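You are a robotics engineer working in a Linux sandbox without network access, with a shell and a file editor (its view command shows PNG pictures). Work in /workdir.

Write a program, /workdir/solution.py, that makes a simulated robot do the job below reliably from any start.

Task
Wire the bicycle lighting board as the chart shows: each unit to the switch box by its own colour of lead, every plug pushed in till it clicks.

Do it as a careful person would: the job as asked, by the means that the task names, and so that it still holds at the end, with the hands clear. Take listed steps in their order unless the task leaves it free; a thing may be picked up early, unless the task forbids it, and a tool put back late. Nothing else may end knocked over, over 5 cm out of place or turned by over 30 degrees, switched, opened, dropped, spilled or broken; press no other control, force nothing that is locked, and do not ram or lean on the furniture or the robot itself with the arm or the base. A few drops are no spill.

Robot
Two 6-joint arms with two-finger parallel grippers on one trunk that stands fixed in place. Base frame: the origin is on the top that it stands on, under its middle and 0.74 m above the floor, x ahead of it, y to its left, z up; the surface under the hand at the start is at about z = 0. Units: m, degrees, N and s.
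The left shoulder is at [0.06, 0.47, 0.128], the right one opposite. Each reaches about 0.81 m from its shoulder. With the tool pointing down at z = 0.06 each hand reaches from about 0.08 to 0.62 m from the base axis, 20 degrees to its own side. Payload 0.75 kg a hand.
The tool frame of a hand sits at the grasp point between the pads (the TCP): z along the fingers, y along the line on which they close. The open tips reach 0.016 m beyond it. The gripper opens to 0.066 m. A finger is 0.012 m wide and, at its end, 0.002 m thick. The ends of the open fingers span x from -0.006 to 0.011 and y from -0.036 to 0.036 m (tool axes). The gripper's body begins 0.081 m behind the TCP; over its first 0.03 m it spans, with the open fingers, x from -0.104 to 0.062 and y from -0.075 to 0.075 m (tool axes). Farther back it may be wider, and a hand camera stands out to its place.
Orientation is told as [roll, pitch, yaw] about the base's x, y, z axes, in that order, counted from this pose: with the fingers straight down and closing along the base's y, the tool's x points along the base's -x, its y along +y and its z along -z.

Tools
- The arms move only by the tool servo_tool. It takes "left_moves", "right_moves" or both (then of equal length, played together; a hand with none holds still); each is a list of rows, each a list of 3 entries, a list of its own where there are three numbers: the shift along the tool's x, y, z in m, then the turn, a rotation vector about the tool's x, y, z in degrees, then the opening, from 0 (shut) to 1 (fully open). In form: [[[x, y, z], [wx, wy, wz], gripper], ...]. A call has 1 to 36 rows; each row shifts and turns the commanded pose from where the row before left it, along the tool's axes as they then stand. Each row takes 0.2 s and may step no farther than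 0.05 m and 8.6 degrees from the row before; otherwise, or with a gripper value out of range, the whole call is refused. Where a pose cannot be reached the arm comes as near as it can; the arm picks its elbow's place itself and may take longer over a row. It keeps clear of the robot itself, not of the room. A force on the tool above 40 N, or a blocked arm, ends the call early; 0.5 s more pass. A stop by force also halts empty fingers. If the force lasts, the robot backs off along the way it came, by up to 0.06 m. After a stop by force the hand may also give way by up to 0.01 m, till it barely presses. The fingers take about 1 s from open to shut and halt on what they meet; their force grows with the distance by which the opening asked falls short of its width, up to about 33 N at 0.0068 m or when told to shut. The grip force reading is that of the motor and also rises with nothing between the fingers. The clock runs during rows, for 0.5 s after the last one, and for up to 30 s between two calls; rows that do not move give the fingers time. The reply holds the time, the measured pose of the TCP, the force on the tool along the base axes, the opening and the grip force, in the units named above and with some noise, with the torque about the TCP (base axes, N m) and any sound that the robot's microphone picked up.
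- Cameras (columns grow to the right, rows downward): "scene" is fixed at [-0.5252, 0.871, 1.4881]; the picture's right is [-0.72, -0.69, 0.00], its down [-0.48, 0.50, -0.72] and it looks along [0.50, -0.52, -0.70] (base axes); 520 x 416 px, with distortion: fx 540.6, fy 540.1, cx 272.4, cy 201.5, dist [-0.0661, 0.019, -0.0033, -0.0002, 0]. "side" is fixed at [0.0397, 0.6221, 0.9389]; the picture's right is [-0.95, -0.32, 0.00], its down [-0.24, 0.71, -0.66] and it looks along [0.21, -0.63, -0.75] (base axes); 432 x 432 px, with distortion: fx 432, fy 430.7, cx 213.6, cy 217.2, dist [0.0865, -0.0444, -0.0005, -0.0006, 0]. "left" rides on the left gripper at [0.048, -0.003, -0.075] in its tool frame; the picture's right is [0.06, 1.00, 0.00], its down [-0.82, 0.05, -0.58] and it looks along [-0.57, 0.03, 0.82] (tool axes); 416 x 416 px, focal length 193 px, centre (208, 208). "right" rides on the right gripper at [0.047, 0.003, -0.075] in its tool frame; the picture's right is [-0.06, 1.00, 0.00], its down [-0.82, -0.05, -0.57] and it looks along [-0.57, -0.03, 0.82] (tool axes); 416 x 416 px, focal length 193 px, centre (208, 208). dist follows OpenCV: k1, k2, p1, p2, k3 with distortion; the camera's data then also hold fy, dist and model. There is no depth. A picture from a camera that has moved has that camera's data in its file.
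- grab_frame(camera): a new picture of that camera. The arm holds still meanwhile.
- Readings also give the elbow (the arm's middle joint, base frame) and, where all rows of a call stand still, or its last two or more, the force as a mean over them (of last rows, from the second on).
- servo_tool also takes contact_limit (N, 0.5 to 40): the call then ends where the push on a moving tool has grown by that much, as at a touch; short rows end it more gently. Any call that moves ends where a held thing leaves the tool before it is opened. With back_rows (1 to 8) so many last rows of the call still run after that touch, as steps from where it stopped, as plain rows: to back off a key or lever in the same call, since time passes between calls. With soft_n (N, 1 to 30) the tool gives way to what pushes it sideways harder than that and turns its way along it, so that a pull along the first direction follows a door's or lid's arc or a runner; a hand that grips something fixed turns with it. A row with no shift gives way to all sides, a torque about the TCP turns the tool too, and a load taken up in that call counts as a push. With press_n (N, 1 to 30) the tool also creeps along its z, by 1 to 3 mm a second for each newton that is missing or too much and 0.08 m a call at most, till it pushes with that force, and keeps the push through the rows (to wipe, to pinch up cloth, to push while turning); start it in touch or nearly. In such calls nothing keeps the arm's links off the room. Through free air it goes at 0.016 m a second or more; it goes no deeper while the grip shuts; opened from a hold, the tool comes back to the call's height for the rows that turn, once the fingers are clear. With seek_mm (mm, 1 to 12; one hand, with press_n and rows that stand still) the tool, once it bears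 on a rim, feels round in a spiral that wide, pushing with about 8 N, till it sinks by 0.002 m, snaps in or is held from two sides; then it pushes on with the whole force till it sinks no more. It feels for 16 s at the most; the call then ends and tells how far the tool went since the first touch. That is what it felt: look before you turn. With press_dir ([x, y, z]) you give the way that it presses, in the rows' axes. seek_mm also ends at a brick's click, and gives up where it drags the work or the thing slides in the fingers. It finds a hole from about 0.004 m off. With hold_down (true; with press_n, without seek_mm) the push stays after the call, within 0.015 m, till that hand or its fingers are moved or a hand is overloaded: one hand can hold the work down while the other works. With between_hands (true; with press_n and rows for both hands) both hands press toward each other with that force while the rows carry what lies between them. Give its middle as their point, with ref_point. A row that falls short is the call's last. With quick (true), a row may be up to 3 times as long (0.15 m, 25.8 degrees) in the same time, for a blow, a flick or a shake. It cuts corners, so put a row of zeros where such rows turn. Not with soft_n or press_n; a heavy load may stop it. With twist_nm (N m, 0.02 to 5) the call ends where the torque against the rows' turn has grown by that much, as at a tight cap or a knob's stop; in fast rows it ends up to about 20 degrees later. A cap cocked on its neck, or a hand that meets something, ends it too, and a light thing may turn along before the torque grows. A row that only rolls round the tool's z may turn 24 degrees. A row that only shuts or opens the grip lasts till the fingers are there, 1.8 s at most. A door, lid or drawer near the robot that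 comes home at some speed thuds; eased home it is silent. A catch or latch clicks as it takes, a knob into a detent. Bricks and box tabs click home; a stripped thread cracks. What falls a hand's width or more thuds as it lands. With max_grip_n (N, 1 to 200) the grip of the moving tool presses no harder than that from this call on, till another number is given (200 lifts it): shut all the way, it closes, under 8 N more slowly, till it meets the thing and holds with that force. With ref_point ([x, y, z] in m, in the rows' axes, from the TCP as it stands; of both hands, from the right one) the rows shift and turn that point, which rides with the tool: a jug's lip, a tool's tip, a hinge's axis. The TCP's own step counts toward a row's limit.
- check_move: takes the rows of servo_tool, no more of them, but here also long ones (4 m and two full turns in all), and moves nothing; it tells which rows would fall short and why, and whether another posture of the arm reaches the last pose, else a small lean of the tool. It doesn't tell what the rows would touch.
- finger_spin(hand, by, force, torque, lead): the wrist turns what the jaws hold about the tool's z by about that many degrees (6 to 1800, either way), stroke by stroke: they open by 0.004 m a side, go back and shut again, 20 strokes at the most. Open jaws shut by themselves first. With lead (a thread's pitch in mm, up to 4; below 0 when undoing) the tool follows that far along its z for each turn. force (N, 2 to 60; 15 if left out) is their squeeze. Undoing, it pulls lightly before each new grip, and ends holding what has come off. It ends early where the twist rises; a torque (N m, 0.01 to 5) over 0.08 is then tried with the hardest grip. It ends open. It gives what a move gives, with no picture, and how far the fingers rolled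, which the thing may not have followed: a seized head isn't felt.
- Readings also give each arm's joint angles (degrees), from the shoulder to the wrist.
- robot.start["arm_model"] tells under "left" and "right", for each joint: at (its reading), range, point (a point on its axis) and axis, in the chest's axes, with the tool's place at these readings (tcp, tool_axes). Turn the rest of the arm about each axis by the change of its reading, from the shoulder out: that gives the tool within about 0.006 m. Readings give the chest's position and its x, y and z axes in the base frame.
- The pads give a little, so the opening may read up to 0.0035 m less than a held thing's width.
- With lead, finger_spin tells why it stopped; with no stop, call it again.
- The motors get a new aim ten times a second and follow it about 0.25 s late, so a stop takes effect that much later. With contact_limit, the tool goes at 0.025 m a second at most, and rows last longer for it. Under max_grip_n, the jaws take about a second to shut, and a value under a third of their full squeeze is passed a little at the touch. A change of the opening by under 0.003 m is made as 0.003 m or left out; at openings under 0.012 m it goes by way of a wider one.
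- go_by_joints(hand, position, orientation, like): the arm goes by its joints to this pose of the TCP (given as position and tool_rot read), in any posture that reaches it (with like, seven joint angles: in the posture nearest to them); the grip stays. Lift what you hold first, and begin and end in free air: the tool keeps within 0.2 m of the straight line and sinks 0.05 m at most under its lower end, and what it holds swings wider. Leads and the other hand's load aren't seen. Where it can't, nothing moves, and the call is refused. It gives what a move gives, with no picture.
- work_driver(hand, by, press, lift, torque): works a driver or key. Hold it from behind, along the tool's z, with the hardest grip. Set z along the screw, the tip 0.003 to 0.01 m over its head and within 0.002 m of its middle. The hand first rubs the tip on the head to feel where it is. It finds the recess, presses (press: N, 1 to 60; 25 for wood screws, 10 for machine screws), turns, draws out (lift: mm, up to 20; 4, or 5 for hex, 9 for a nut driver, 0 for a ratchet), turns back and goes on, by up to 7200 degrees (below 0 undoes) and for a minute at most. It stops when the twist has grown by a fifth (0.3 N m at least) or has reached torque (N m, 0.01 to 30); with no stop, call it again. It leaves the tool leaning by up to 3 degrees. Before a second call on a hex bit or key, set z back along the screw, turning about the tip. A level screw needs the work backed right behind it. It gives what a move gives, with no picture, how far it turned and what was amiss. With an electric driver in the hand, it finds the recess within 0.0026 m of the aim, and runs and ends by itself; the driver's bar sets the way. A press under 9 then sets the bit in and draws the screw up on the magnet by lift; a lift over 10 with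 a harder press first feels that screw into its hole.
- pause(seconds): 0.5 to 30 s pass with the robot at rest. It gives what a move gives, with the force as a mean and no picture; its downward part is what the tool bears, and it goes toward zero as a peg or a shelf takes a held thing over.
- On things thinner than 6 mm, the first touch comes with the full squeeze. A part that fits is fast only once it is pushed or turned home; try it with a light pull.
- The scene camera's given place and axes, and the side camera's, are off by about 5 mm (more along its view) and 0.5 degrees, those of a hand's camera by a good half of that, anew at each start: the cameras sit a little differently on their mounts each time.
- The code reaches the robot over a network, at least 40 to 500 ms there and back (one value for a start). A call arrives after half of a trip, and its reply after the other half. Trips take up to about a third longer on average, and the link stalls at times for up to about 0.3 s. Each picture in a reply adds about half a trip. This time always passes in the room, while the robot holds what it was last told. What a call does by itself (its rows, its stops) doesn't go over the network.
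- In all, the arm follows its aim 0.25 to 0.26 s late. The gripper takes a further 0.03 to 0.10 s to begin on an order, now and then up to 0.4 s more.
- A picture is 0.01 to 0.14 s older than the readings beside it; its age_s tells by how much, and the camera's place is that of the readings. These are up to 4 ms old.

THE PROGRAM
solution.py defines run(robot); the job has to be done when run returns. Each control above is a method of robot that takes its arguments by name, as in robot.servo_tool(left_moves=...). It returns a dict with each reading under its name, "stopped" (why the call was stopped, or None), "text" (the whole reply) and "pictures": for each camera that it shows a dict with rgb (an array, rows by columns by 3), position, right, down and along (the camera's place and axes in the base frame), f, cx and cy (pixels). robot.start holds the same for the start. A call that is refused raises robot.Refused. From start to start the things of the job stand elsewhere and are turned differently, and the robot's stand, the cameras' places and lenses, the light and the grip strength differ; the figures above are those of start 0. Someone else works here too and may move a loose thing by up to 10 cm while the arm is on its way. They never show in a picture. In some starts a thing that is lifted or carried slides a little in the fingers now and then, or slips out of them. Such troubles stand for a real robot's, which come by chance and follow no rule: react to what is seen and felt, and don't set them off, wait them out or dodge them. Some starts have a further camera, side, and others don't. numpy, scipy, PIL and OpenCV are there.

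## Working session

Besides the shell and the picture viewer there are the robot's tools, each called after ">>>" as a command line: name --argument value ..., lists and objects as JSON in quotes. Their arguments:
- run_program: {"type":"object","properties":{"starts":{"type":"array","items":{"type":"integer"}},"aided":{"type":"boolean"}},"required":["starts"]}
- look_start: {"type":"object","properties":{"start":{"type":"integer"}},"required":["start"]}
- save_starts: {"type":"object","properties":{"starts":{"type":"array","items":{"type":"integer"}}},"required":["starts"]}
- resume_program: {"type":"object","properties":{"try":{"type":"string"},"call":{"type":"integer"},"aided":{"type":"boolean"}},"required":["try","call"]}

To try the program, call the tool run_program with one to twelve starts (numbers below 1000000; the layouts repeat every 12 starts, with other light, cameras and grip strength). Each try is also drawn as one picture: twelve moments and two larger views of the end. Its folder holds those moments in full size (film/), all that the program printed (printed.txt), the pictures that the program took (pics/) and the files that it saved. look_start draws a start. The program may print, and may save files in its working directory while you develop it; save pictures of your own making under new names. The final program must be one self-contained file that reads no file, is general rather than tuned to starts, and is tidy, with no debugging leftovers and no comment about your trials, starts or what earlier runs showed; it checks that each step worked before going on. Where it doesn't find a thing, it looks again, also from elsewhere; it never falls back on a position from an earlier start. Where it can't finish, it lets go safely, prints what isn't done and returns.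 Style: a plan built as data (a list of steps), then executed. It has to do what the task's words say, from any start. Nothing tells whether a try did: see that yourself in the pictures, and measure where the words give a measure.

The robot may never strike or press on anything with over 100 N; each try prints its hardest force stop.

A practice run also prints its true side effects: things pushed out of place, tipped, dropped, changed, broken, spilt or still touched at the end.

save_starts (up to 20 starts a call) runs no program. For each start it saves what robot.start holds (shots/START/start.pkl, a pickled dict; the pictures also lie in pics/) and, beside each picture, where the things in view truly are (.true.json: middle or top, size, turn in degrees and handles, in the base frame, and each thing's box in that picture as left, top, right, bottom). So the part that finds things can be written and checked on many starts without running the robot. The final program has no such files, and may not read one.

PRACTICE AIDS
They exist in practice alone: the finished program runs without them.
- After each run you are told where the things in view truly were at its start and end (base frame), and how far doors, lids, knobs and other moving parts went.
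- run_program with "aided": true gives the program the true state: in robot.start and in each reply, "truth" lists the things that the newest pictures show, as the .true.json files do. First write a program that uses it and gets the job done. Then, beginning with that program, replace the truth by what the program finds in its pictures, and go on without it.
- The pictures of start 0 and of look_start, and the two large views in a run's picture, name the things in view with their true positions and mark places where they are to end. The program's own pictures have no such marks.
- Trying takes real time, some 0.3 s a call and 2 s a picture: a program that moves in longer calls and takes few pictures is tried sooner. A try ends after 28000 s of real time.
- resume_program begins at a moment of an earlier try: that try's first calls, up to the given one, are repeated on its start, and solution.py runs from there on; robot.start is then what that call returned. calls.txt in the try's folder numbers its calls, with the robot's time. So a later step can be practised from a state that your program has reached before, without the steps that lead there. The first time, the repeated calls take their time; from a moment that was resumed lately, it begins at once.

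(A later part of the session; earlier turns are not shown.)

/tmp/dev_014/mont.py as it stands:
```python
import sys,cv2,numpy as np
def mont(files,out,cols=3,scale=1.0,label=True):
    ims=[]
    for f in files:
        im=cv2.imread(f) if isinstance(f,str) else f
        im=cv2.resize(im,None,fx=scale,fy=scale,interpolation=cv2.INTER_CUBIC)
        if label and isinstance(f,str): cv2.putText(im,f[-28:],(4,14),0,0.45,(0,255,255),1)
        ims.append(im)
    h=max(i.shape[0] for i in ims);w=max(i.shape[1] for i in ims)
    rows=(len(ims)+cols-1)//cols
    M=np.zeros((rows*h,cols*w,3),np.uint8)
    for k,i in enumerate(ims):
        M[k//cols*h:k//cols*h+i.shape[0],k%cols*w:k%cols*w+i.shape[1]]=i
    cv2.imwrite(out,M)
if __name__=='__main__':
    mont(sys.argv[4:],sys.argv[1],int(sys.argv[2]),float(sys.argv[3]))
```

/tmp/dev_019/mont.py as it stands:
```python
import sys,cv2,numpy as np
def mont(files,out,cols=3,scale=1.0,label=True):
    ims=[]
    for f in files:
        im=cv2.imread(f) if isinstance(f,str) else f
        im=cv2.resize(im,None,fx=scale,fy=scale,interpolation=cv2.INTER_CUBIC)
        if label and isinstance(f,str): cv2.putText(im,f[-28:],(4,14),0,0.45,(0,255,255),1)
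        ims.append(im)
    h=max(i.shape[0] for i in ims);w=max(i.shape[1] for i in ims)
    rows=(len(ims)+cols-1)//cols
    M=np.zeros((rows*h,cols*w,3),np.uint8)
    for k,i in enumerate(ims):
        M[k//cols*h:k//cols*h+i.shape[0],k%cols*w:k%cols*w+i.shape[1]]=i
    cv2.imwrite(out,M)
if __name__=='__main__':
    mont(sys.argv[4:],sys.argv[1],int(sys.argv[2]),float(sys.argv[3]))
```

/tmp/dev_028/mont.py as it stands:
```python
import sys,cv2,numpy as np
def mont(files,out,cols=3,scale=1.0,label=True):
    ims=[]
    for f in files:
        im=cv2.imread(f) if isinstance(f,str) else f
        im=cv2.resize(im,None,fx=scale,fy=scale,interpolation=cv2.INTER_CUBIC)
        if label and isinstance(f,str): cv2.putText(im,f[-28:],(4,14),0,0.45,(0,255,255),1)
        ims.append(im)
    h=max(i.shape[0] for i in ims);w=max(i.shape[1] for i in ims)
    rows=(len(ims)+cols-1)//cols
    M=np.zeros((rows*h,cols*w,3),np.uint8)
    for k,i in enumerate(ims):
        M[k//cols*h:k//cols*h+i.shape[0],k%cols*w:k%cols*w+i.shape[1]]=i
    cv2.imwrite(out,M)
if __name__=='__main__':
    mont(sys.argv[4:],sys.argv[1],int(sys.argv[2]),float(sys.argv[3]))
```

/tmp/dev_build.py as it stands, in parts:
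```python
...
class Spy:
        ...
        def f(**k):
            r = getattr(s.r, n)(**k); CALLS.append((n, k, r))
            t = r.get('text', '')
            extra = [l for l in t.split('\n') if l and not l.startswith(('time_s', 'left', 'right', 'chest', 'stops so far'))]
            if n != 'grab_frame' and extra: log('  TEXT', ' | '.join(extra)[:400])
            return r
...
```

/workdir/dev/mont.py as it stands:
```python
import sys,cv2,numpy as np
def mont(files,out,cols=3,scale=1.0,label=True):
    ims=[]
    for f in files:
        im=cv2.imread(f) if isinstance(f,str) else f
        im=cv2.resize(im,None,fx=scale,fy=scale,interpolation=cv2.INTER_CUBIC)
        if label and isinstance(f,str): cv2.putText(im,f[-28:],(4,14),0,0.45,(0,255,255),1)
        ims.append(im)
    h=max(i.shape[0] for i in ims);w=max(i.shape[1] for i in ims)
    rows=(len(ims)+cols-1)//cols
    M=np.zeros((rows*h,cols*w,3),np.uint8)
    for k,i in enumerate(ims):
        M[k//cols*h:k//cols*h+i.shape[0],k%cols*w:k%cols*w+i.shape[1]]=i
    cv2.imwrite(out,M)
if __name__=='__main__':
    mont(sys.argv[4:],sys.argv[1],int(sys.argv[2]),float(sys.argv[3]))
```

>>> run_program --starts '[36000,36013,36026,36039,36052,36065,36078,36091,36104,36117,36130,36143]' --aided false

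```text
start 36000: the program ran to its end; ended at 839 s after 589 calls; force stops 0; side effects: none; picture: runs/031_start36000/film.png
truly, at the start (base frame, m): blue lead middle [0.184, 0.035, 0.004]; blue plug middle [0.279, 0.079, 0.006], turned 98.0 degrees; blue plug middle [0.286, 0.015, 0.006], turned 98.0 degrees; black lead middle [0.263, 0.034, 0.003]; black plug middle [0.367, 0.021, 0.006], turned 65.0 degrees; black plug middle [0.34, -0.037, 0.006], turned 65.0 degrees; white lead middle [0.237, -0.114, 0.003]; white plug middle [0.338, -0.141, 0.006], turned 57.0 degrees; white plug middle [0.303, -0.195, 0.006], turned 57.0 degrees; yellow lead middle [0.202, -0.274, 0.003]; yellow plug middle [0.305, -0.254, 0.006], turned 83.0 degrees; yellow plug middle [0.297, -0.318, 0.006], turned 83.0 degrees; red lead middle [0.261, -0.452, 0.003]; red plug middle [0.359, -0.419, 0.006], turned 91.0 degrees; red plug middle [0.36, -0.483, 0.006], turned 91.0 degrees; thumb lever middle [0.246, 0.386, 0.056], turned to -0.0 degrees (shut 0.0, open 24.0)
truly, at the end (base frame, m): blue lead middle [0.328, -0.299, 0.023]; blue plug middle [0.4, -0.375, 0.045], turned 90.0 degrees; blue plug middle [0.4, -0.191, 0.045], turned 90.0 degrees; black lead middle [0.309, -0.01, 0.021]; black plug middle [0.4, 0.06, 0.045], turned 90.0 degrees; black plug middle [0.4, -0.083, 0.045], turned 90.0 degrees; white lead middle [0.332, -0.341, 0.023]; white plug middle [0.4, -0.445, 0.045], turned 90.0 degrees; white plug middle [0.4, -0.227, 0.045], turned 90.0 degrees; yellow lead middle [0.309, -0.224, 0.022]; yellow plug middle [0.4, -0.155, 0.045], turned 90.0 degrees; yellow plug middle [0.4, -0.3, 0.045], turned 90.0 degrees; red lead middle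 [0.324, -0.051, 0.025]; red plug middle [0.4, -0.119, 0.045], turned 90.0 degrees; red plug middle [0.4, -0.015, 0.045], turned 89.0 degrees; thumb lever middle [0.246, 0.386, 0.056], turned to -0.0 degrees (shut 0.0, open 24.0)
truly, parts that move: thumb lever turns from 0 (shut) to 24 (open) degrees: -0 at the start, -0 to -0 on the way, -0 at the end

start 36013: the program ran to its end; ended at 785 s after 556 calls; force stops 0; side effects: none; picture: runs/031_start36013/film.png
truly, at the start (base frame, m): blue lead middle [0.189, -0.001, 0.003]; blue plug middle [0.282, 0.046, 0.006], turned 99.0 degrees; blue plug middle [0.291, -0.017, 0.006], turned 99.0 degrees; black lead middle [0.186, -0.101, 0.003]; black plug middle [0.282, -0.061, 0.006], turned 99.0 degrees; black plug middle [0.287, -0.124, 0.006], turned 94.0 degrees; white lead middle [0.18, -0.195, 0.003]; white plug middle [0.273, -0.164, 0.006], turned 90.0 degrees; white plug middle [0.286, -0.226, 0.006], turned 87.0 degrees; yellow lead middle [0.233, -0.316, 0.003]; yellow plug middle [0.322, -0.261, 0.006], turned 104.0 degrees; yellow plug middle [0.337, -0.323, 0.006], turned 104.0 degrees; red lead middle [0.271, -0.404, 0.003]; red plug middle [0.374, -0.386, 0.006], turned 82.0 degrees; red plug middle [0.365, -0.449, 0.006], turned 82.0 degrees; bell leaflet middle [0.572, 0.37, 0.133], turned -90.0 degrees
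truly, at the end (base frame, m): blue lead middle [0.328, -0.298, 0.023]; blue plug middle [0.4, -0.375, 0.045], turned 90.0 degrees; blue plug middle [0.4, -0.191, 0.045], turned 90.0 degrees; black lead middle [0.308, -0.01, 0.023]; black plug middle [0.4, 0.06, 0.045], turned 90.0 degrees; black plug middle [0.4, -0.083, 0.045], turned 90.0 degrees; white lead middle [0.332, -0.341, 0.024]; white plug middle [0.4, -0.445, 0.045], turned 90.0 degrees; white plug middle [0.4, -0.227, 0.045], turned 90.0 degrees; yellow lead middle [0.31, -0.225, 0.021]; yellow plug middle [0.4, -0.155, 0.045], turned 90.0 degrees; yellow plug middle [0.4, -0.3, 0.045], turned 90.0 degrees; red lead middle [0.319, -0.058, 0.028]; red plug middle [0.4, -0.119, 0.045], turned 90.0 degrees; red plug middle [0.4, -0.015, 0.046], turned 90.0 degrees; bell leaflet middle [0.572, 0.37, 0.133], turned -90.0 degrees

start 36026: the program ran to its end; ended at 764 s after 546 calls; force stops 0; side effects: none; picture: runs/031_start36026/film.png
truly, at the start (base frame, m): blue lead middle [0.218, 0.015, 0.003]; blue plug middle [0.311, 0.061, 0.006], turned 98.0 degrees; blue plug middle [0.32, -0.002, 0.006], turned 98.0 degrees; black lead middle [0.195, -0.099, 0.003]; black plug middle [0.287, -0.048, 0.006], turned 101.0 degrees; black plug middle [0.299, -0.111, 0.006], turned 101.0 degrees; white lead middle [0.237, -0.214, 0.003]; white plug middle [0.332, -0.17, 0.006], turned 97.0 degrees; white plug middle [0.34, -0.233, 0.006], turned 97.0 degrees; yellow lead middle [0.179, -0.318, 0.003]; yellow plug middle [0.265, -0.259, 0.006], turned 107.0 degrees; yellow plug middle [0.284, -0.321, 0.006], turned 106.0 degrees; red lead middle [0.257, -0.331, 0.004];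 red plug middle [0.35, -0.283, 0.006], turned 100.0 degrees; red plug middle [0.361, -0.347, 0.006], turned 100.0 degrees; bell leaflet middle [0.572, 0.37, 0.133], turned -90.0 degrees
truly, at the end (base frame, m): blue lead middle [0.328, -0.298, 0.022]; blue plug middle [0.4, -0.375, 0.045], turned 90.0 degrees; blue plug middle [0.4, -0.191, 0.045], turned 90.0 degrees; black lead middle [0.308, -0.009, 0.023]; black plug middle [0.4, 0.06, 0.045], turned 89.0 degrees; black plug middle [0.4, -0.083, 0.045], turned 90.0 degrees; white lead middle [0.322, -0.332, 0.021]; white plug middle [0.4, -0.227, 0.045], turned 90.0 degrees; white plug middle [0.4, -0.445, 0.045], turned 90.0 degrees; yellow lead middle [0.323, -0.229, 0.028]; yellow plug middle [0.4, -0.3, 0.045], turned 90.0 degrees; yellow plug middle [0.4, -0.155, 0.045], turned 90.0 degrees; red lead middle [0.32, -0.058, 0.028]; red plug middle [0.4, -0.119, 0.045], turned 90.0 degrees; red plug middle [0.4, -0.015, 0.045], turned 90.0 degrees; bell leaflet middle [0.572, 0.37, 0.133], turned -90.0 degrees

start 36039: the program ran to its end; ended at 841 s after 620 calls; force stops 0; side effects: none; picture: runs/031_start36039/film.png
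truly, at the start (base frame, m): blue lead middle [0.167, 0.05, 0.003]; blue plug middle [0.27, 0.037, 0.006], turned 65.0 degrees; blue plug middle [0.243, -0.021, 0.006], turned 65.0 degrees; black lead middle [0.268, -0.105, 0.003]; black plug middle [0.362, -0.061, 0.006], turned 97.0 degrees; black plug middle [0.37, -0.124, 0.006], turned 97.0 degrees; white lead middle [0.231, -0.206, 0.003]; white plug middle [0.324, -0.159, 0.006], turned 99.0 degrees; white plug middle [0.334, -0.222, 0.006], turned 99.0 degrees; yellow lead middle [0.193, -0.29, 0.003]; yellow plug middle [0.292, -0.256, 0.006], turned 91.0 degrees; yellow plug middle [0.293, -0.32, 0.006], turned 91.0 degrees; red lead middle [0.265, -0.331, 0.004]; red plug middle [0.364, -0.296, 0.006], turned 93.0 degrees; red plug middle [0.364, -0.36, 0.006], turned 94.0 degrees; thumb lever middle [0.246, 0.386, 0.056], turned to -0.0 degrees (shut 0.0, open 24.0)
truly, at the end (base frame, m): blue lead middle [0.329, -0.298, 0.023]; blue plug middle [0.4, -0.375, 0.045], turned 90.0 degrees; blue plug middle [0.4, -0.191, 0.045], turned 90.0 degrees; black lead middle [0.308, -0.009, 0.024]; black plug middle [0.4, 0.06, 0.045], turned 90.0 degrees; black plug middle [0.4, -0.083, 0.045], turned 90.0 degrees; white lead middle [0.333, -0.342, 0.024]; white plug middle [0.4, -0.445, 0.045], turned 90.0 degrees; white plug middle [0.4, -0.227, 0.045], turned 90.0 degrees; yellow lead middle [0.309, -0.225, 0.022]; yellow plug middle [0.4, -0.155, 0.045], turned 90.0 degrees; yellow plug middle [0.4, -0.3, 0.045], turned 90.0 degrees; red lead middle [0.317, -0.065, 0.028]; red plug middle [0.4, -0.119, 0.045], turned 90.0 degrees; red plug middle [0.4, -0.015, 0.045], turned 90.0 degrees; thumb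 lever middle [0.246, 0.386, 0.056], turned to -0.0 degrees (shut 0.0, open 24.0)
truly, parts that move: thumb lever turns from 0 (shut) to 24 (open) degrees: -0 at the start, -0 to -0 on the way, -0 at the end

start 36052: the program ran to its end; ended at 850 s after 590 calls; force stops 0; side effects: none; picture: runs/031_start36052/film.png
truly, at the start (base frame, m): blue lead middle [0.23, 0.018, 0.003]; blue plug middle [0.312, 0.083, 0.006], turned 111.0 degrees; blue plug middle [0.334, 0.023, 0.006], turned 111.0 degrees; black lead middle [0.182, -0.098, 0.003]; black plug middle [0.276, -0.052, 0.006], turned 98.0 degrees; black plug middle [0.285, -0.116, 0.006], turned 97.0 degrees; white lead middle [0.263, -0.162, 0.003]; white plug middle [0.367, -0.147, 0.006], turned 80.0 degrees; white plug middle [0.356, -0.21, 0.006], turned 80.0 degrees; yellow lead middle [0.177, -0.3, 0.003]; yellow plug middle [0.271, -0.255, 0.006], turned 98.0 degrees; yellow plug middle [0.279, -0.318, 0.006], turned 98.0 degrees; red lead middle [0.258, -0.385, 0.003]; red plug middle [0.359, -0.359, 0.006], turned 87.0 degrees; red plug middle [0.355, -0.423, 0.006], turned 87.0 degrees; bell leaflet middle [0.572, 0.37, 0.133], turned -90.0 degrees
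truly, at the end (base frame, m): blue lead middle [0.329, -0.299, 0.023]; blue plug middle [0.4, -0.375, 0.045], turned 90.0 degrees; blue plug middle [0.4, -0.191, 0.045], turned 90.0 degrees; black lead middle [0.308, -0.01, 0.023]; black plug middle [0.4, 0.06, 0.045], turned 90.0 degrees; black plug middle [0.4, -0.083, 0.045], turned 91.0 degrees; white lead middle [0.333, -0.342, 0.023]; white plug middle [0.4, -0.445, 0.045], turned 90.0 degrees; white plug middle [0.4, -0.227, 0.045], turned 90.0 degrees; yellow lead middle [0.309, -0.225, 0.022]; yellow plug middle [0.4, -0.155, 0.045], turned 90.0 degrees; yellow plug middle [0.4, -0.3, 0.045], turned 90.0 degrees; red lead middle [0.325, -0.048, 0.025]; red plug middle [0.4, -0.119, 0.045], turned 90.0 degrees; red plug middle [0.4, -0.015, 0.046], turned 89.0 degrees; bell leaflet middle [0.572, 0.37, 0.133], turned -90.0 degrees

start 36065: the program ran to its end; ended at 820 s after 570 calls; force stops 0; side effects: none; picture: runs/031_start36065/film.png
truly, at the start (base frame, m): blue lead middle [0.204, 0.059, 0.003]; blue plug middle [0.306, 0.041, 0.006], turned 62.0 degrees; blue plug middle [0.276, -0.016, 0.006], turned 62.0 degrees; black lead middle [0.261, -0.098, 0.003]; black plug middle [0.345, -0.036, 0.006], turned 108.0 degrees; black plug middle [0.365, -0.097, 0.006], turned 109.0 degrees; white lead middle [0.19, -0.172, 0.003]; white plug middle [0.292, -0.149, 0.006], turned 86.0 degrees; white plug middle [0.285, -0.212, 0.006], turned 83.0 degrees; yellow lead middle [0.183, -0.287, 0.003]; yellow plug middle [0.279, -0.247, 0.006], turned 95.0 degrees; yellow plug middle [0.284, -0.31, 0.006], turned 95.0 degrees; red lead middle [0.262, -0.431, 0.003];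 red plug middle [0.366, -0.424, 0.006], turned 76.0 degrees; red plug middle [0.351, -0.486, 0.006], turned 76.0 degrees; bell leaflet middle [0.572, 0.37, 0.133], turned -90.0 degrees
truly, at the end (base frame, m): blue lead middle [0.328, -0.298, 0.023]; blue plug middle [0.4, -0.375, 0.046], turned 90.0 degrees; blue plug middle [0.4, -0.191, 0.045], turned 90.0 degrees; black lead middle [0.308, -0.008, 0.023]; black plug middle [0.4, 0.06, 0.045], turned 90.0 degrees; black plug middle [0.4, -0.083, 0.045], turned 90.0 degrees; white lead middle [0.332, -0.341, 0.024]; white plug middle [0.4, -0.445, 0.045], turned 90.0 degrees; white plug middle [0.4, -0.227, 0.045], turned 91.0 degrees; yellow lead middle [0.309, -0.225, 0.022]; yellow plug middle [0.4, -0.155, 0.045], turned 90.0 degrees; yellow plug middle [0.4, -0.3, 0.045], turned 90.0 degrees; red lead middle [0.322, -0.053, 0.026]; red plug middle [0.4, -0.119, 0.045], turned 90.0 degrees; red plug middle [0.4, -0.015, 0.045], turned 90.0 degrees; bell leaflet middle [0.572, 0.37, 0.133], turned -90.0 degrees

start 36078: the program ran to its end; ended at 945 s after 690 calls; force stops 0; side effects: none; picture: runs/031_start36078/film.png
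truly, at the start (base frame, m): blue lead middle [0.215, 0.1, 0.003]; blue plug middle [0.319, 0.093, 0.006], turned 68.0 degrees; blue plug middle [0.295, 0.033, 0.006], turned 68.0 degrees; black lead middle [0.217, -0.078, 0.003]; black plug middle [0.315, -0.043, 0.006], turned 92.0 degrees; black plug middle [0.317, -0.107, 0.006], turned 92.0 degrees; white lead middle [0.234, -0.181, 0.003]; white plug middle [0.335, -0.155, 0.006], turned 86.0 degrees; white plug middle [0.331, -0.219, 0.006], turned 86.0 degrees; yellow lead middle [0.213, -0.263, 0.003]; yellow plug middle [0.317, -0.263, 0.006], turned 72.0 degrees; yellow plug middle [0.297, -0.324, 0.006], turned 72.0 degrees; red lead middle [0.275, -0.422, 0.003]; red plug middle [0.375, -0.394, 0.006], turned 88.0 degrees; red plug middle [0.373, -0.458, 0.006], turned 88.0 degrees; bell leaflet middle [0.572, 0.37, 0.133], turned -90.0 degrees
truly, at the end (base frame, m): blue lead middle [0.33, -0.297, 0.023]; blue plug middle [0.4, -0.375, 0.045], turned 90.0 degrees; blue plug middle [0.4, -0.191, 0.045], turned 90.0 degrees; black lead middle [0.31, -0.003, 0.025]; black plug middle [0.4, 0.06, 0.045], turned 90.0 degrees; black plug middle [0.4, -0.083, 0.045], turned 90.0 degrees; white lead middle [0.353, -0.35, 0.025]; white plug middle [0.4, -0.445, 0.046], turned 92.0 degrees; white plug middle [0.4, -0.227, 0.045], turned 90.0 degrees; yellow lead middle [0.31, -0.224, 0.022]; yellow plug middle [0.4, -0.155, 0.045], turned 90.0 degrees; yellow plug middle [0.4, -0.3, 0.045], turned 90.0 degrees; red lead middle [0.322, -0.059, 0.024]; red plug middle [0.4, -0.119, 0.045], turned 90.0 degrees; red plug middle [0.4, -0.015, 0.045], turned 90.0 degrees; bell leaflet middle [0.572, 0.37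, 0.133], turned -90.0 degrees

start 36091: the program ran to its end; ended at 890 s after 606 calls; force stops 0; side effects: none; picture: runs/031_start36091/film.png
truly, at the start (base frame, m): blue lead middle [0.282, 0.092, 0.003]; blue plug middle [0.384, 0.07, 0.006], turned 60.0 degrees; blue plug middle [0.352, 0.015, 0.006], turned 60.0 degrees; black lead middle [0.241, -0.037, 0.003]; black plug middle [0.342, -0.064, 0.006], turned 57.0 degrees; black plug middle [0.307, -0.118, 0.006], turned 57.0 degrees; white lead middle [0.325, -0.191, 0.003]; white plug middle [0.424, -0.158, 0.006], turned 90.0 degrees; white plug middle [0.424, -0.222, 0.006], turned 90.0 degrees; yellow lead middle [0.215, -0.181, 0.003]; yellow plug middle [0.318, -0.193, 0.006], turned 65.0 degrees; yellow plug middle [0.291, -0.251, 0.006], turned 65.0 degrees; red lead middle [0.278, -0.404, 0.003]; red plug middle [0.383, -0.404, 0.006], turned 72.0 degrees; red plug middle [0.363, -0.465, 0.006], turned 72.0 degrees; thumb lever middle [0.296, 0.386, 0.056], turned to -0.0 degrees (shut 0.0, open 24.0)
truly, at the end (base frame, m): blue lead middle [0.376, -0.301, 0.027]; blue plug middle [0.45, -0.375, 0.045], turned 90.0 degrees; blue plug middle [0.45, -0.191, 0.045], turned 90.0 degrees; black lead middle [0.358, -0.009, 0.024]; black plug middle [0.45, 0.06, 0.045], turned 90.0 degrees; black plug middle [0.45, -0.083, 0.045], turned 90.0 degrees; white lead middle [0.388, -0.34, 0.023]; white plug middle [0.45, -0.445, 0.045], turned 90.0 degrees; white plug middle [0.45, -0.227, 0.045], turned 90.0 degrees; yellow lead middle [0.359, -0.227, 0.022]; yellow plug middle [0.45, -0.155, 0.045], turned 90.0 degrees; yellow plug middle [0.45, -0.3, 0.045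], turned 90.0 degrees; red lead middle [0.372, -0.053, 0.026]; red plug middle [0.45, -0.119, 0.045], turned 90.0 degrees; red plug middle [0.45, -0.015, 0.045], turned 90.0 degrees; thumb lever middle [0.296, 0.386, 0.056], turned to -0.0 degrees (shut 0.0, open 24.0)
truly, parts that move: thumb lever turns from 0 (shut) to 24 (open) degrees: -0 at the start, -0 to -0 on the way, -0 at the end

start 36104: the program ran to its end; ended at 867 s after 568 calls; force stops 0; side effects: none; picture: runs/031_start36104/film.png
truly, at the start (base frame, m): blue lead middle [0.133, -0.02, 0.003]; blue plug middle [0.235, -0.001, 0.006], turned 83.0 degrees; blue plug middle [0.228, -0.064, 0.006], turned 83.0 degrees; black lead middle [0.247, -0.075, 0.003]; black plug middle [0.343, -0.035, 0.006], turned 94.0 degrees; black plug middle [0.348, -0.099, 0.006], turned 94.0 degrees; white lead middle [0.265, -0.171, 0.003]; white plug middle [0.367, -0.147, 0.006], turned 85.0 degrees; white plug middle [0.362, -0.211, 0.006], turned 85.0 degrees; yellow lead middle [0.176, -0.316, 0.003]; yellow plug middle [0.259, -0.253, 0.006], turned 110.0 degrees; yellow plug middle [0.281, -0.313, 0.006], turned 110.0 degrees; red lead middle [0.255, -0.452, 0.003]; red plug middle [0.327, -0.376, 0.006], turned 118.0 degrees; red plug middle [0.358, -0.433, 0.006], turned 118.0 degrees; thumb lever middle [0.246, 0.386, 0.056], turned to -0.0 degrees (shut 0.0, open 24.0)
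truly, at the end (base frame, m): blue lead middle [0.329, -0.299, 0.023]; blue plug middle [0.4, -0.375, 0.045], turned 90.0 degrees; blue plug middle [0.4, -0.191, 0.045], turned 90.0 degrees; black lead middle [0.308, -0.01, 0.024]; black plug middle [0.4, 0.06, 0.045], turned 91.0 degrees; black plug middle [0.4, -0.083, 0.045], turned 90.0 degrees; white lead middle [0.334, -0.343, 0.023]; white plug middle [0.4, -0.445, 0.045], turned 90.0 degrees; white plug middle [0.4, -0.227, 0.045], turned 90.0 degrees; yellow lead middle [0.309, -0.224, 0.023]; yellow plug middle [0.4, -0.155, 0.045], turned 90.0 degrees; yellow plug middle [0.4, -0.3, 0.045], turned 90.0 degrees; red lead middle [0.319, -0.064, 0.026]; red plug middle [0.4, -0.119, 0.045], turned 90.0 degrees; red plug middle [0.4, -0.015, 0.044], turned 91.0 degrees; thumb lever middle [0.246, 0.386, 0.056], turned to -0.0 degrees (shut 0.0, open 24.0)
truly, parts that move: thumb lever turns from 0 (shut) to 24 (open) degrees: -0 at the start, -0 to -0 on the way, -0 at the end

start 36117: the program ran to its end; ended at 798 s after 573 calls; force stops 0; side effects: none; picture: runs/031_start36117/film.png
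truly, at the start (base frame, m): blue lead middle [0.32, 0.067, 0.003]; blue plug middle [0.42, 0.095, 0.006], turned 88.0 degrees; blue plug middle [0.417, 0.031, 0.006], turned 88.0 degrees; black lead middle [0.268, -0.031, 0.003]; black plug middle [0.37, -0.051, 0.006], turned 61.0 degrees; black plug middle [0.339, -0.107, 0.006], turned 61.0 degrees; white lead middle [0.309, -0.17, 0.004]; white plug middle [0.409, -0.139, 0.006], turned 85.0 degrees; white plug middle [0.403, -0.203, 0.006], turned 85.0 degrees; yellow lead middle [0.25, -0.262, 0.004]; yellow plug middle [0.331, -0.195, 0.006], turned 114.0 degrees; yellow plug middle [0.353, -0.255, 0.006], turned 108.0 degrees; red lead middle [0.3, -0.323, 0.003]; red plug middle [0.404, -0.323, 0.006], turned 72.0 degrees; red plug middle [0.385, -0.384, 0.006], turned 72.0 degrees; thumb lever middle [0.296, 0.386, 0.056], turned to -0.0 degrees (shut 0.0, open 24.0)
truly, at the end (base frame, m): blue lead middle [0.371, -0.291, 0.026]; blue plug middle [0.45, -0.375, 0.045], turned 90.0 degrees; blue plug middle [0.45, -0.191, 0.045], turned 90.0 degrees; black lead middle [0.359, -0.004, 0.025]; black plug middle [0.45, 0.06, 0.045], turned 90.0 degrees; black plug middle [0.45, -0.083, 0.045], turned 90.0 degrees; white lead middle [0.385, -0.335, 0.025]; white plug middle [0.45, -0.445, 0.045], turned 90.0 degrees; white plug middle [0.45, -0.227, 0.045], turned 90.0 degrees; yellow lead middle [0.365, -0.248, 0.022]; yellow plug middle [0.45, -0.155, 0.044], turned 90.0 degrees; yellow plug middle [0.45, -0.3, 0.045], turned 90.0 degrees; red lead middle [0.369, -0.066, 0.024]; red plug middle [0.45, -0.119, 0.045], turned 89.0 degrees; red plug middle [0.45, -0.015, 0.045], turned 90.0 degrees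; thumb lever middle [0.296, 0.386, 0.056], turned to -0.0 degrees (shut 0.0, open 24.0)
truly, parts that move: thumb lever turns from 0 (shut) to 24 (open) degrees: -0 at the start, -0 to -0 on the way, -0 at the end

start 36130: the program ran to its end; ended at 864 s after 613 calls; force stops 0; side effects: none; picture: runs/031_start36130/film.png
truly, at the start (base frame, m): blue lead middle [0.161, -0.03, 0.003]; blue plug middle [0.263, -0.011, 0.006], turned 83.0 degrees; blue plug middle [0.255, -0.074, 0.006], turned 83.0 degrees; black lead middle [0.255, -0.093, 0.003]; black plug middle [0.346, -0.042, 0.006], turned 102.0 degrees; black plug middle [0.358, -0.104, 0.006], turned 100.0 degrees; white lead middle [0.253, -0.158, 0.004]; white plug middle [0.357, -0.168, 0.006], turned 70.0 degrees; white plug middle [0.333, -0.226, 0.006], turned 65.0 degrees; yellow lead middle [0.195, -0.315, 0.003]; yellow plug middle [0.295, -0.284, 0.006], turned 89.0 degrees; yellow plug middle [0.294, -0.348, 0.006], turned 89.0 degrees; red lead middle [0.261, -0.485, 0.003]; red plug middle [0.329, -0.406, 0.006], turned 122.0 degrees; red plug middle [0.362, -0.461, 0.006], turned 122.0 degrees; bell leaflet middle [0.572, 0.37, 0.133], turned -90.0 degrees
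truly, at the end (base frame, m): blue lead middle [0.326, -0.297, 0.023]; blue plug middle [0.4, -0.375, 0.045], turned 90.0 degrees; blue plug middle [0.4, -0.191, 0.045], turned 90.0 degrees; black lead middle [0.308, -0.012, 0.023]; black plug middle [0.4, 0.06, 0.044], turned 90.0 degrees; black plug middle [0.4, -0.083, 0.045], turned 90.0 degrees; white lead middle [0.33, -0.34, 0.024]; white plug middle [0.4, -0.445, 0.045], turned 90.0 degrees; white plug middle [0.4, -0.227, 0.045], turned 90.0 degrees; yellow lead middle [0.309, -0.224, 0.022]; yellow plug middle [0.4, -0.155, 0.045], turned 90.0 degrees; yellow plug middle [0.4, -0.3, 0.045], turned 90.0 degrees; red lead middle [0.324, -0.052, 0.025]; red plug middle [0.4, -0.119, 0.045], turned 90.0 degrees; red plug middle [0.4, -0.015, 0.045], turned 91.0 degrees; bell leaflet middle [0.572, 0.37, 0.133], turned -90.0 degrees

start 36143: the program ran to its end; ended at 857 s after 621 calls; force stops 0; side effects: none; picture: runs/031_start36143/film.png
truly, at the start (base frame, m): blue lead middle [0.215, 0.018, 0.003]; blue plug middle [0.293, 0.087, 0.006], turned 114.0 degrees; blue plug middle [0.319, 0.028, 0.006], turned 114.0 degrees; black lead middle [0.244, -0.106, 0.003]; black plug middle [0.332, -0.049, 0.006], turned 105.0 degrees; black plug middle [0.348, -0.111, 0.006], turned 105.0 degrees; white lead middle [0.192, -0.183, 0.003]; white plug middle [0.293, -0.158, 0.006], turned 88.0 degrees; white plug middle [0.289, -0.222, 0.006], turned 86.0 degrees; yellow lead middle [0.273, -0.315, 0.003]; yellow plug middle [0.373, -0.284, 0.006], turned 89.0 degrees; yellow plug middle [0.372, -0.348, 0.006], turned 89.0 degrees; red lead middle [0.258, -0.468, 0.003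]; red plug middle [0.351, -0.421, 0.006], turned 98.0 degrees; red plug middle [0.36, -0.485, 0.006], turned 98.0 degrees; bell leaflet middle [0.572, 0.37, 0.133], turned -90.0 degrees
truly, at the end (base frame, m): blue lead middle [0.326, -0.296, 0.022]; blue plug middle [0.4, -0.375, 0.045], turned 90.0 degrees; blue plug middle [0.4, -0.191, 0.045], turned 90.0 degrees; black lead middle [0.309, -0.006, 0.026]; black plug middle [0.399, 0.06, 0.046], turned 90.0 degrees; black plug middle [0.4, -0.083, 0.046], turned 89.0 degrees; white lead middle [0.333, -0.343, 0.024]; white plug middle [0.4, -0.445, 0.045], turned 90.0 degrees; white plug middle [0.4, -0.227, 0.045], turned 90.0 degrees; yellow lead middle [0.309, -0.225, 0.023]; yellow plug middle [0.4, -0.155, 0.045], turned 90.0 degrees; yellow plug middle [0.4, -0.3, 0.045], turned 90.0 degrees; red lead middle [0.323, -0.056, 0.025]; red plug middle [0.4, -0.119, 0.045], turned 91.0 degrees; red plug middle [0.4, -0.015, 0.045], turned 90.0 degrees; bell leaflet middle [0.572, 0.37, 0.133], turned -90.0 degrees
```

```bash
cd /workdir; for r in runs/031_*; do echo "$r: [$(cat $r/printed.txt | tr '\n' ' ' | cut -c1-200)] $(cmp $r/solution.py solution.py && echo same)"; done; ls runs/031_start36143; awk '{d=$2-p; p=$2; printf "%s:%s%.1f ", $1, ($4=="grab_frame"?"P":""), d} END {print ""}' runs/031_start36143/calls.txt | fold -w 200
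```

```text
runs/031_start36000: [] same
runs/031_start36013: [] same
runs/031_start36026: [] same
runs/031_start36039: [] same
runs/031_start36052: [] same
runs/031_start36065: [] same
runs/031_start36078: [] same
runs/031_start36091: [] same
runs/031_start36104: [] same
runs/031_start36117: [] same
runs/031_start36130: [] same
runs/031_start36143: [] same
calls.txt
film
film.png
pics
printed.txt
solution.py
1:2.2 2:P0.1 3:P1.2 4:1.6 5:P0.1 6:2.3 7:P0.1 8:2.2 9:P0.1 10:2.3 11:P0.1 12:2.7 13:P0.1 14:2.1 15:P0.1 16:2.7 17:P0.1 18:3.1 19:P0.0 20:2.9 21:P0.1 22:3.6 23:P0.1 24:2.2 25:P0.1 26:2.2 27:P0.1 28:2.6
 29:P0.2 30:2.5 31:P0.0 32:3.3 33:P0.1 34:2.6 35:P0.1 36:1.5 37:1.2 38:1.0 39:1.0 40:1.0 41:1.0 42:1.0 43:1.0 44:1.2 45:2.8 46:1.2 47:1.0 48:1.1 49:1.0 50:1.0 51:1.0 52:1.4 53:3.0 54:P0.1 55:3.8 56:P0
.1 57:3.7 58:P0.1 59:2.4 60:P0.0 61:2.5 62:P0.1 63:2.7 64:P0.1 65:2.5 66:P0.1 67:3.7 68:P0.1 69:3.0 70:P0.1 71:1.6 72:1.2 73:1.0 74:1.0 75:1.0 76:0.9 77:1.1 78:1.0 79:1.2 80:2.2 81:1.2 82:1.0 83:1.0 8
4:1.0 85:1.0 86:1.4 87:1.4 88:3.3 89:P0.0 90:3.7 91:P0.1 92:1.5 93:1.2 94:1.0 95:1.0 96:1.0 97:1.0 98:1.0 99:1.0 100:1.4 101:2.4 102:1.2 103:0.9 104:1.0 105:1.0 106:1.0 107:1.0 108:1.4 109:3.5 110:P0.
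0 111:2.7 112:P0.0 113:1.6 114:1.2 115:1.0 116:1.0 117:1.0 118:1.0 119:1.0 120:0.9 121:1.2 122:2.4 123:1.2 124:1.0 125:1.0 126:1.1 127:1.0 128:1.0 129:1.4 130:3.8 131:P0.1 132:3.7 133:P0.0 134:2.2 135
:P0.1 136:2.3 137:P0.0 138:2.9 139:P0.1 140:2.7 141:P0.0 142:2.4 143:P0.1 144:2.8 145:P0.1 146:1.5 147:1.1 148:1.0 149:1.0 150:1.0 151:1.0 152:1.0 153:1.0 154:1.0 155:1.2 156:P0.1 157:3.9 158:P0.1 159
:2.5 160:1.4 161:1.2 162:1.0 163:1.4 164:1.4 165:1.4 166:1.4 167:1.4 168:1.4 169:1.4 170:1.4 171:1.4 172:1.4 173:1.3 174:1.4 175:1.2 176:1.0 177:1.4 178:3.0 179:P0.1 180:3.6 181:P0.1 182:2.2 183:P0.1 
184:2.3 185:P0.1 186:3.0 187:P0.1 188:2.6 189:P0.1 190:1.7 191:P0.1 192:4.9 193:P0.1 194:1.5 195:1.2 196:1.0 197:0.9 198:1.0 199:1.0 200:1.0 201:1.0 202:1.2 203:P0.1 204:7.3 205:P0.1 206:2.5 207:1.4 2
08:1.2 209:1.2 210:1.4 211:1.4 212:1.4 213:1.4 214:1.4 215:1.4 216:1.4 217:1.4 218:1.4 219:1.3 220:1.5 221:1.2 222:0.9 223:1.4 224:3.7 225:P0.0 226:3.6 227:P0.1 228:2.3 229:P0.1 230:2.3 231:P0.1 232:2
.9 233:P0.2 234:2.6 235:P0.1 236:2.4 237:P0.0 238:2.6 239:P0.1 240:1.6 241:1.2 242:1.0 243:1.0 244:1.0 245:1.0 246:1.0 247:1.0 248:1.4 249:2.2 250:1.2 251:1.0 252:1.0 253:1.0 254:1.0 255:1.0 256:1.3 2
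57:3.5 258:P0.0 259:3.7 260:P0.0 261:2.4 262:P0.0 263:2.4 264:P0.1 265:2.9 266:P0.1 267:2.7 268:P0.1 269:2.4 270:P0.0 271:3.6 272:P0.1 273:1.8 274:1.2 275:1.0 276:1.0 277:1.0 278:1.0 279:1.0 280:1.0 2
81:1.0 282:1.2 283:P0.1 284:2.9 285:P0.1 286:2.4 287:1.4 288:1.2 289:1.2 290:1.4 291:1.4 292:1.4 293:1.4 294:1.4 295:1.4 296:1.4 297:1.4 298:1.4 299:1.3 300:1.4 301:1.0 302:1.0 303:1.4 304:2.8 305:P0.
1 306:1.6 307:P0.1 308:4.6 309:P0.1 310:1.7 311:1.2 312:1.0 313:1.0 314:1.1 315:1.0 316:1.0 317:1.3 318:P0.1 319:3.1 320:P0.1 321:2.5 322:1.4 323:1.2 324:1.2 325:1.5 326:1.4 327:1.4 328:1.3 329:1.4 33
0:1.4 331:1.4 332:1.4 333:1.4 334:1.4 335:1.0 336:1.0 337:1.4 338:2.0 339:P0.1 340:3.6 341:P0.1 342:2.3 343:P0.1 344:2.3 345:P0.1 346:3.0 347:P0.1 348:2.7 349:P0.1 350:4.2 351:P0.0 352:2.5 353:P0.1 35
4:1.7 355:1.2 356:1.0 357:1.0 358:0.9 359:1.0 360:1.0 361:1.0 362:1.0 363:1.2 364:P0.1 365:3.5 366:P0.1 367:2.5 368:1.4 369:1.1 370:1.2 371:1.4 372:1.4 373:1.4 374:1.4 375:1.4 376:1.4 377:1.4 378:1.4 
379:1.4 380:1.4 381:1.0 382:1.0 383:1.4 384:2.6 385:P0.1 386:3.7 387:P0.1 388:2.3 389:P0.1 390:2.6 391:P0.1 392:5.3 393:P0.1 394:1.5 395:1.1 396:1.0 397:1.0 398:1.0 399:1.0 400:1.0 401:1.0 402:1.2 403
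:P0.1 404:7.3 405:P0.1 406:2.4 407:1.5 408:1.2 409:1.2 410:1.4 411:1.4 412:1.4 413:1.4 414:1.4 415:1.4 416:1.4 417:1.4 418:1.4 419:1.4 420:1.1 421:1.0 422:1.4 423:1.8 424:P0.1 425:3.6 426:P0.1 427:2.4
 428:P0.1 429:2.3 430:P0.1 431:2.9 432:P0.1 433:2.8 434:P0.0 435:3.3 436:P0.1 437:2.7 438:P0.2 439:1.7 440:1.2 441:1.1 442:1.0 443:1.0 444:0.9 445:1.1 446:1.0 447:1.0 448:1.2 449:P0.0 450:3.1 451:P0.1
 452:2.5 453:1.4 454:1.2 455:1.0 456:1.4 457:1.4 458:1.5 459:1.6 460:1.4 461:1.4 462:1.4 463:1.4 464:1.4 465:1.4 466:1.4 467:1.2 468:1.4 469:1.6 470:4.2 471:P0.2 472:3.8 473:P0.1 474:2.4 475:P0.1 476:
2.1 477:P0.1 478:5.5 479:P0.1 480:1.5 481:1.2 482:1.0 483:1.0 484:0.9 485:1.0 486:1.0 487:1.2 488:1.4 489:5.2 490:1.2 491:1.0 492:1.0 493:1.0 494:1.0 495:1.0 496:1.4 497:7.9 498:1.6 499:P0.1 500:3.9 5
01:P0.1 502:1.7 503:1.2 504:1.0 505:1.0 506:1.0 507:1.0 508:1.0 509:1.0 510:1.2 511:P0.0 512:3.8 513:P0.0 514:2.5 515:1.6 516:1.2 517:1.0 518:1.4 519:1.5 520:1.4 521:1.4 522:1.3 523:1.5 524:1.5 525:1.
4 526:1.4 527:1.4 528:1.3 529:1.8 530:1.4 531:3.2 532:P0.1 533:3.8 534:P0.1 535:2.6 536:P0.1 537:2.1 538:P0.1 539:2.7 540:P0.1 541:2.5 542:P0.1 543:2.3 544:P0.1 545:2.6 546:P0.1 547:1.7 548:1.2 549:1.
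0 550:1.0 551:1.0 552:0.9 553:1.0 554:1.0 555:1.3 556:P0.0 557:2.8 558:P0.1 559:2.5 560:1.4 561:1.2 562:1.0 563:1.4 564:1.4 565:1.4 566:1.4 567:1.4 568:1.4 569:1.4 570:1.4 571:1.4 572:1.4 573:1.0 574:
1.0 575:1.4 576:2.4 577:P0.0 578:3.7 579:P0.1 580:2.5 581:P0.1 582:2.2 583:P0.1 584:5.4 585:P0.1 586:1.5 587:1.1 588:1.0 589:1.0 590:1.0 591:1.0 592:1.0 593:1.0 594:1.0 595:1.2 596:P0.1 597:7.3 598:P0
.1 599:2.5 600:1.4 601:1.2 602:1.0 603:1.3 604:1.4 605:1.4 606:1.4 607:1.4 608:1.4 609:1.4 610:1.4 611:1.4 612:1.0 613:0.9 614:1.6 615:2.0 616:P0.1 617:3.2 618:P0.1 619:3.2 620:P0.1 621:4.3 
```

View /workdir/runs/031_start36143/film.png

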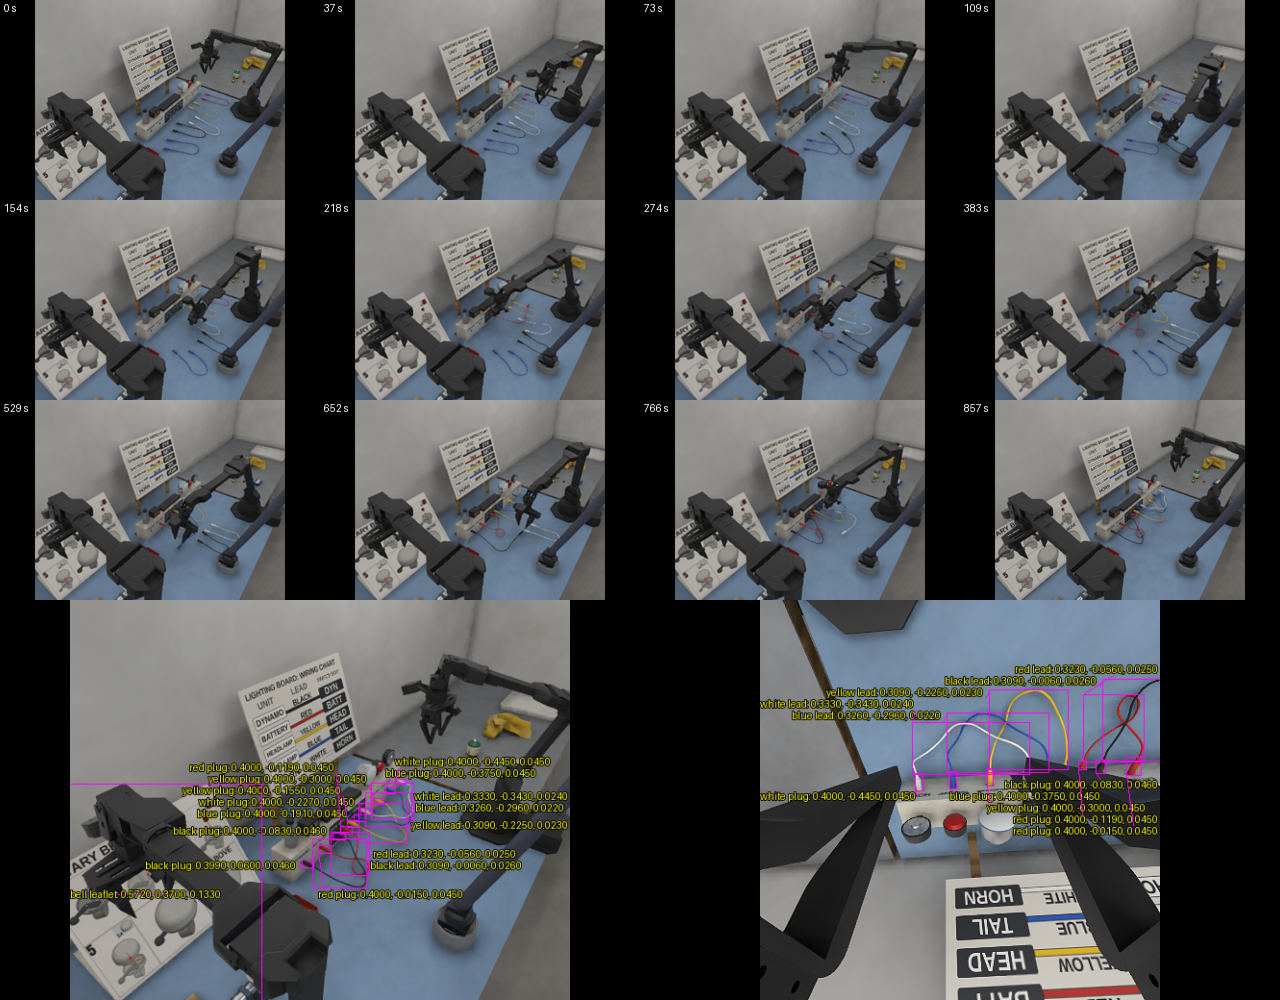

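```bash
cd /workdir && cat > dev/pattern.py <<'EOF'
"""Tells from calls.txt and the hand pictures' places what a try without a log did."""
import sys, glob, json, numpy as np
for run in sorted(glob.glob('runs/' + sys.argv[1])):
    rows = [l.split() for l in open(run + '/calls.txt')]
    t = [float(r[1]) for r in rows]; kind = [r[3] for r in rows]
    d = np.diff([0] + t)
    segs, cur, first = [], [], 1
    for i, (k, x) in enumerate(zip(kind, d)):
        if k == 'grab_frame':
            segs.append((first, cur)); cur = []; first = i + 2
        else: cur.append(x)
    segs.append((first, cur))
    out = ''
    for first, s in segs:
        s = np.array(s)
        if len(s) <= 2: out += '.'; continue
        pushes = int(((s > 1.25) & (s < 1.75)).sum())
        if s[0] > 2.0 and pushes >= 6: out += f'I'
        elif len(s) <= 10: out += 'p'
        elif s[0] < 2.0 and len(s) <= 22 and pushes <= 7: out += 'm'
        else: out += f'?{first}'
    print(run[5:], 'insert', out.count('I'), 'pick', out.count('p'), 'move', out.count('m'), out)
EOF
python3 dev/pattern.py '030_*'; echo; python3 dev/pattern.py '031_*'
```

```text
030_start24000 insert 10 pick 10 move 4 ..................?36.m.......p.I...p.I.......m.m.......p.I..p.I.......m.......p.I..p.I.......p.I....p.I.......p.I....p.I...
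030_start24013 insert 10 pick 10 move 4 ..................m.m.......p.I....p.I.......m.......p.I..p.I.......m.......p.I..p.I.......p.I....p.I.......p.I....p.I...
030_start24026 insert 10 pick 10 move 3 ..................m.m.......p.I...p.I.......p.I..p.I.......?255.m.......p.I..p.I.......p.I....p.I.......p.I....p.I...
030_start24039 insert 10 pick 10 move 6 ..................m.m.......p.I...p.I.......m.......m.......p.I..p.I.......m.......m.p.I....p.I.......p.I....p.I...........p.I....p.I...
030_start24052 insert 10 pick 10 move 4 ..................m.m.......p.I....p.I.......m.......p.I..p.I.......m.......p.I.......p.I.......p.I....p.I.......p.I....p.I...
030_start24065 insert 10 pick 10 move 4 ..................m........m.......p.I...p.I.......m.......p.I.......p.I.......m.......p.I....p.I.......p.I....p.I.......p.I....p.I...
030_start24078 insert 22 pick 5 move 0 ..................?36.I.I.......?111.p.......I.I.......I.......I.......I.I..I.I.......p.I....p.I.......I.I...I.I.......I.I....?561.p.I.......I.I....p.I...
030_start24091 insert 10 pick 10 move 5 ..................m.m.......p.I....p.I.......m.......p.I.......p.I.......m.m.......p.I.....p.I.......p.I.....p.I.......p.I....p.I...
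030_start24104 insert 10 pick 10 move 7 ..................m.m.......p.I...p.I.......m.m.......p.I....p.I.......p.I..p.I.......m.m.p.I....p.I.............m.p.I.......p.I...
030_start24117 insert 11 pick 13 move 8 ..................m.m.m.......p.I..p.I.......m.......p.I.....?268.p.I.......p.I..m.pp............m.......m.?491.p.I.......p.I.......p.I...p.I.......p.I.....m.p.I...
030_start24130 insert 10 pick 10 move 5 ..................m.m.?79.m.......p.I...p.I.......m.......m.......p.I..p.I.......p.I..p.I.......p.I....p.I.......p.I....p.I...
030_start24143 insert 10 pick 10 move 0 ..................?36........?71.?92.?113.......p.I.......p.I.......?240.......p.I..p.I.......p.I....p.I.......p.I....?478.p.I.......p.I....p.I...

031_start36000 insert 10 pick 10 move 5 ..................m.m.......p.I...p.I.......m.m.......p.I..p.I.......m.......p.I....p.I.......p.I....p.I.......p.I....p.I...
031_start36013 insert 10 pick 10 move 4 ..................m.m.......p.I....p.I.......m.......p.I..p.I.......m.......p.I..p.I.......p.I....p.I.......p.I....p.I...
031_start36026 insert 10 pick 10 move 3 ..................m.m.......p.I...p.I.......p.I..p.I.......?253.m.......p.I..p.I.......p.I...p.I.......p.I....p.I...
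031_start36039 insert 10 pick 10 move 6 ..................m.m.......p.I...p.I.......m.......m.......p.I..p.I.......m.......m.p.I....p.I.......p.I....p.I.......p.I....p.I...
031_start36052 insert 12 pick 10 move 4 ..................m.m.......p.I....p.I.......m.......p.I..p.III.......m.......p.I....p.I.......p.I....p.I.......p.I....p.I...
031_start36065 insert 10 pick 10 move 4 ..................m........m.......p.I...p.I.......m.......p.I..p.I.......m.......p.I....p.I.......p.I....p.I.......p.I....p.I...
031_start36078 insert 10 pick 10 move 8 ..................m.m.m.......m........m........m.......p.I..p.I.......m.......p.I....p.I.......p.I....p.I.......p.I.....p.I.......p.I....m.p.I...
031_start36091 insert 10 pick 10 move 4 ..................m.m.......p.I....p.I.......m.......p.I.......p.I.......?300.m..........p.I....p.I.......p.I....p.I.......p.I....p.I...
031_start36104 insert 10 pick 10 move 4 ..................m.m.......p.I...p.I.......m.......p.I..p.I.......m.......p.I....p.I.......p.I....p.I.......p.I....p.I...
031_start36117 insert 10 pick 10 move 5 ..................m.m.m.......p.I..p.I.......m.......p.I....p.I.......p.I....p.I.......p.I...p.I.......p.I....m.p.I...
031_start36130 insert 10 pick 10 move 4 ..................m........m.m.......p.I....p.I.......?211.......p.I.......p.I.......m.......p.I....p.I.......p.I....p.I.......p.I....p.I...
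031_start36143 insert 10 pick 10 move 6 ..................m........m.m.m.......p.I.......p.I.......m.......p.I..p.I.......p.I....p.I.......p.I....m.p.I.......p.I....p.I...
```

```bash
cd /workdir && awk '{d=$2-p; p=$2; if ($1>=225 && $1<=310) printf "%s:%s%.1f ", $1, ($4=="grab_frame"?"P":""), d} END {print ""}' runs/031_start36052/calls.txt | fold -w 200; python3 - <<'EOF'
import os
rows=[l.split() for l in open('/workdir/runs/031_start36052/calls.txt')]
calls=[int(r[0]) for r in rows if r[3]=='grab_frame']
pics=sorted((f for f in os.listdir('/workdir/runs/031_start36052/pics') if f.endswith('right.png') and not f.startswith('000')), key=lambda f:int(f.split('_')[0]))
print(len(calls),len(pics))
print([(c,p) for c,p in zip(calls,pics) if 225<c<320])
EOF
```

```text
225:1.5 226:1.4 227:1.5 228:1.4 229:1.5 230:1.5 231:1.4 232:1.5 233:1.4 234:1.1 235:1.0 236:1.5 237:3.1 238:P0.1 239:1.8 240:P0.1 241:4.1 242:P0.2 243:1.6 244:1.2 245:1.1 246:1.0 247:1.1 248:1.1 249:1
.0 250:1.1 251:1.2 252:P0.2 253:7.4 254:P0.1 255:2.6 256:1.5 257:1.2 258:1.1 259:1.5 260:1.4 261:1.5 262:1.4 263:1.5 264:1.5 265:1.4 266:1.3 267:1.4 268:2.1 269:P0.1 270:2.6 271:1.3 272:1.2 273:1.3 27
4:1.5 275:1.4 276:1.5 277:1.4 278:1.5 279:1.5 280:1.4 281:1.3 282:1.4 283:2.3 284:P0.1 285:2.6 286:1.5 287:1.2 288:1.1 289:1.4 290:1.5 291:1.5 292:1.4 293:1.5 294:1.4 295:1.5 296:1.4 297:1.5 298:1.5 2
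99:1.4 300:1.3 301:1.0 302:1.5 303:3.6 304:P0.2 305:3.6 306:P0.2 307:2.4 308:P0.2 309:2.5 310:P0.1 
124 124
[(238, '275_right.png'), (240, '278_right.png'), (242, '280_right.png'), (252, '290_right.png'), (254, '293_right.png'), (269, '309_right.png'), (284, '325_right.png'), (304, '346_right.png'), (306, '348_right.png'), (308, '350_right.png'), (310, '352_right.png'), (312, '355_right.png'), (314, '357_right.png'), (316, '359_right.png'), (318, '361_right.png')]
```

```bash
cd /workdir && P=runs/031_start36052/pics; python3 dev/mont.py dev/a.png 3 1.1 $P/278_right.png $P/280_right.png $P/290_right.png $P/293_right.png $P/309_right.png $P/325_right.png
```

```text
(no output)
```

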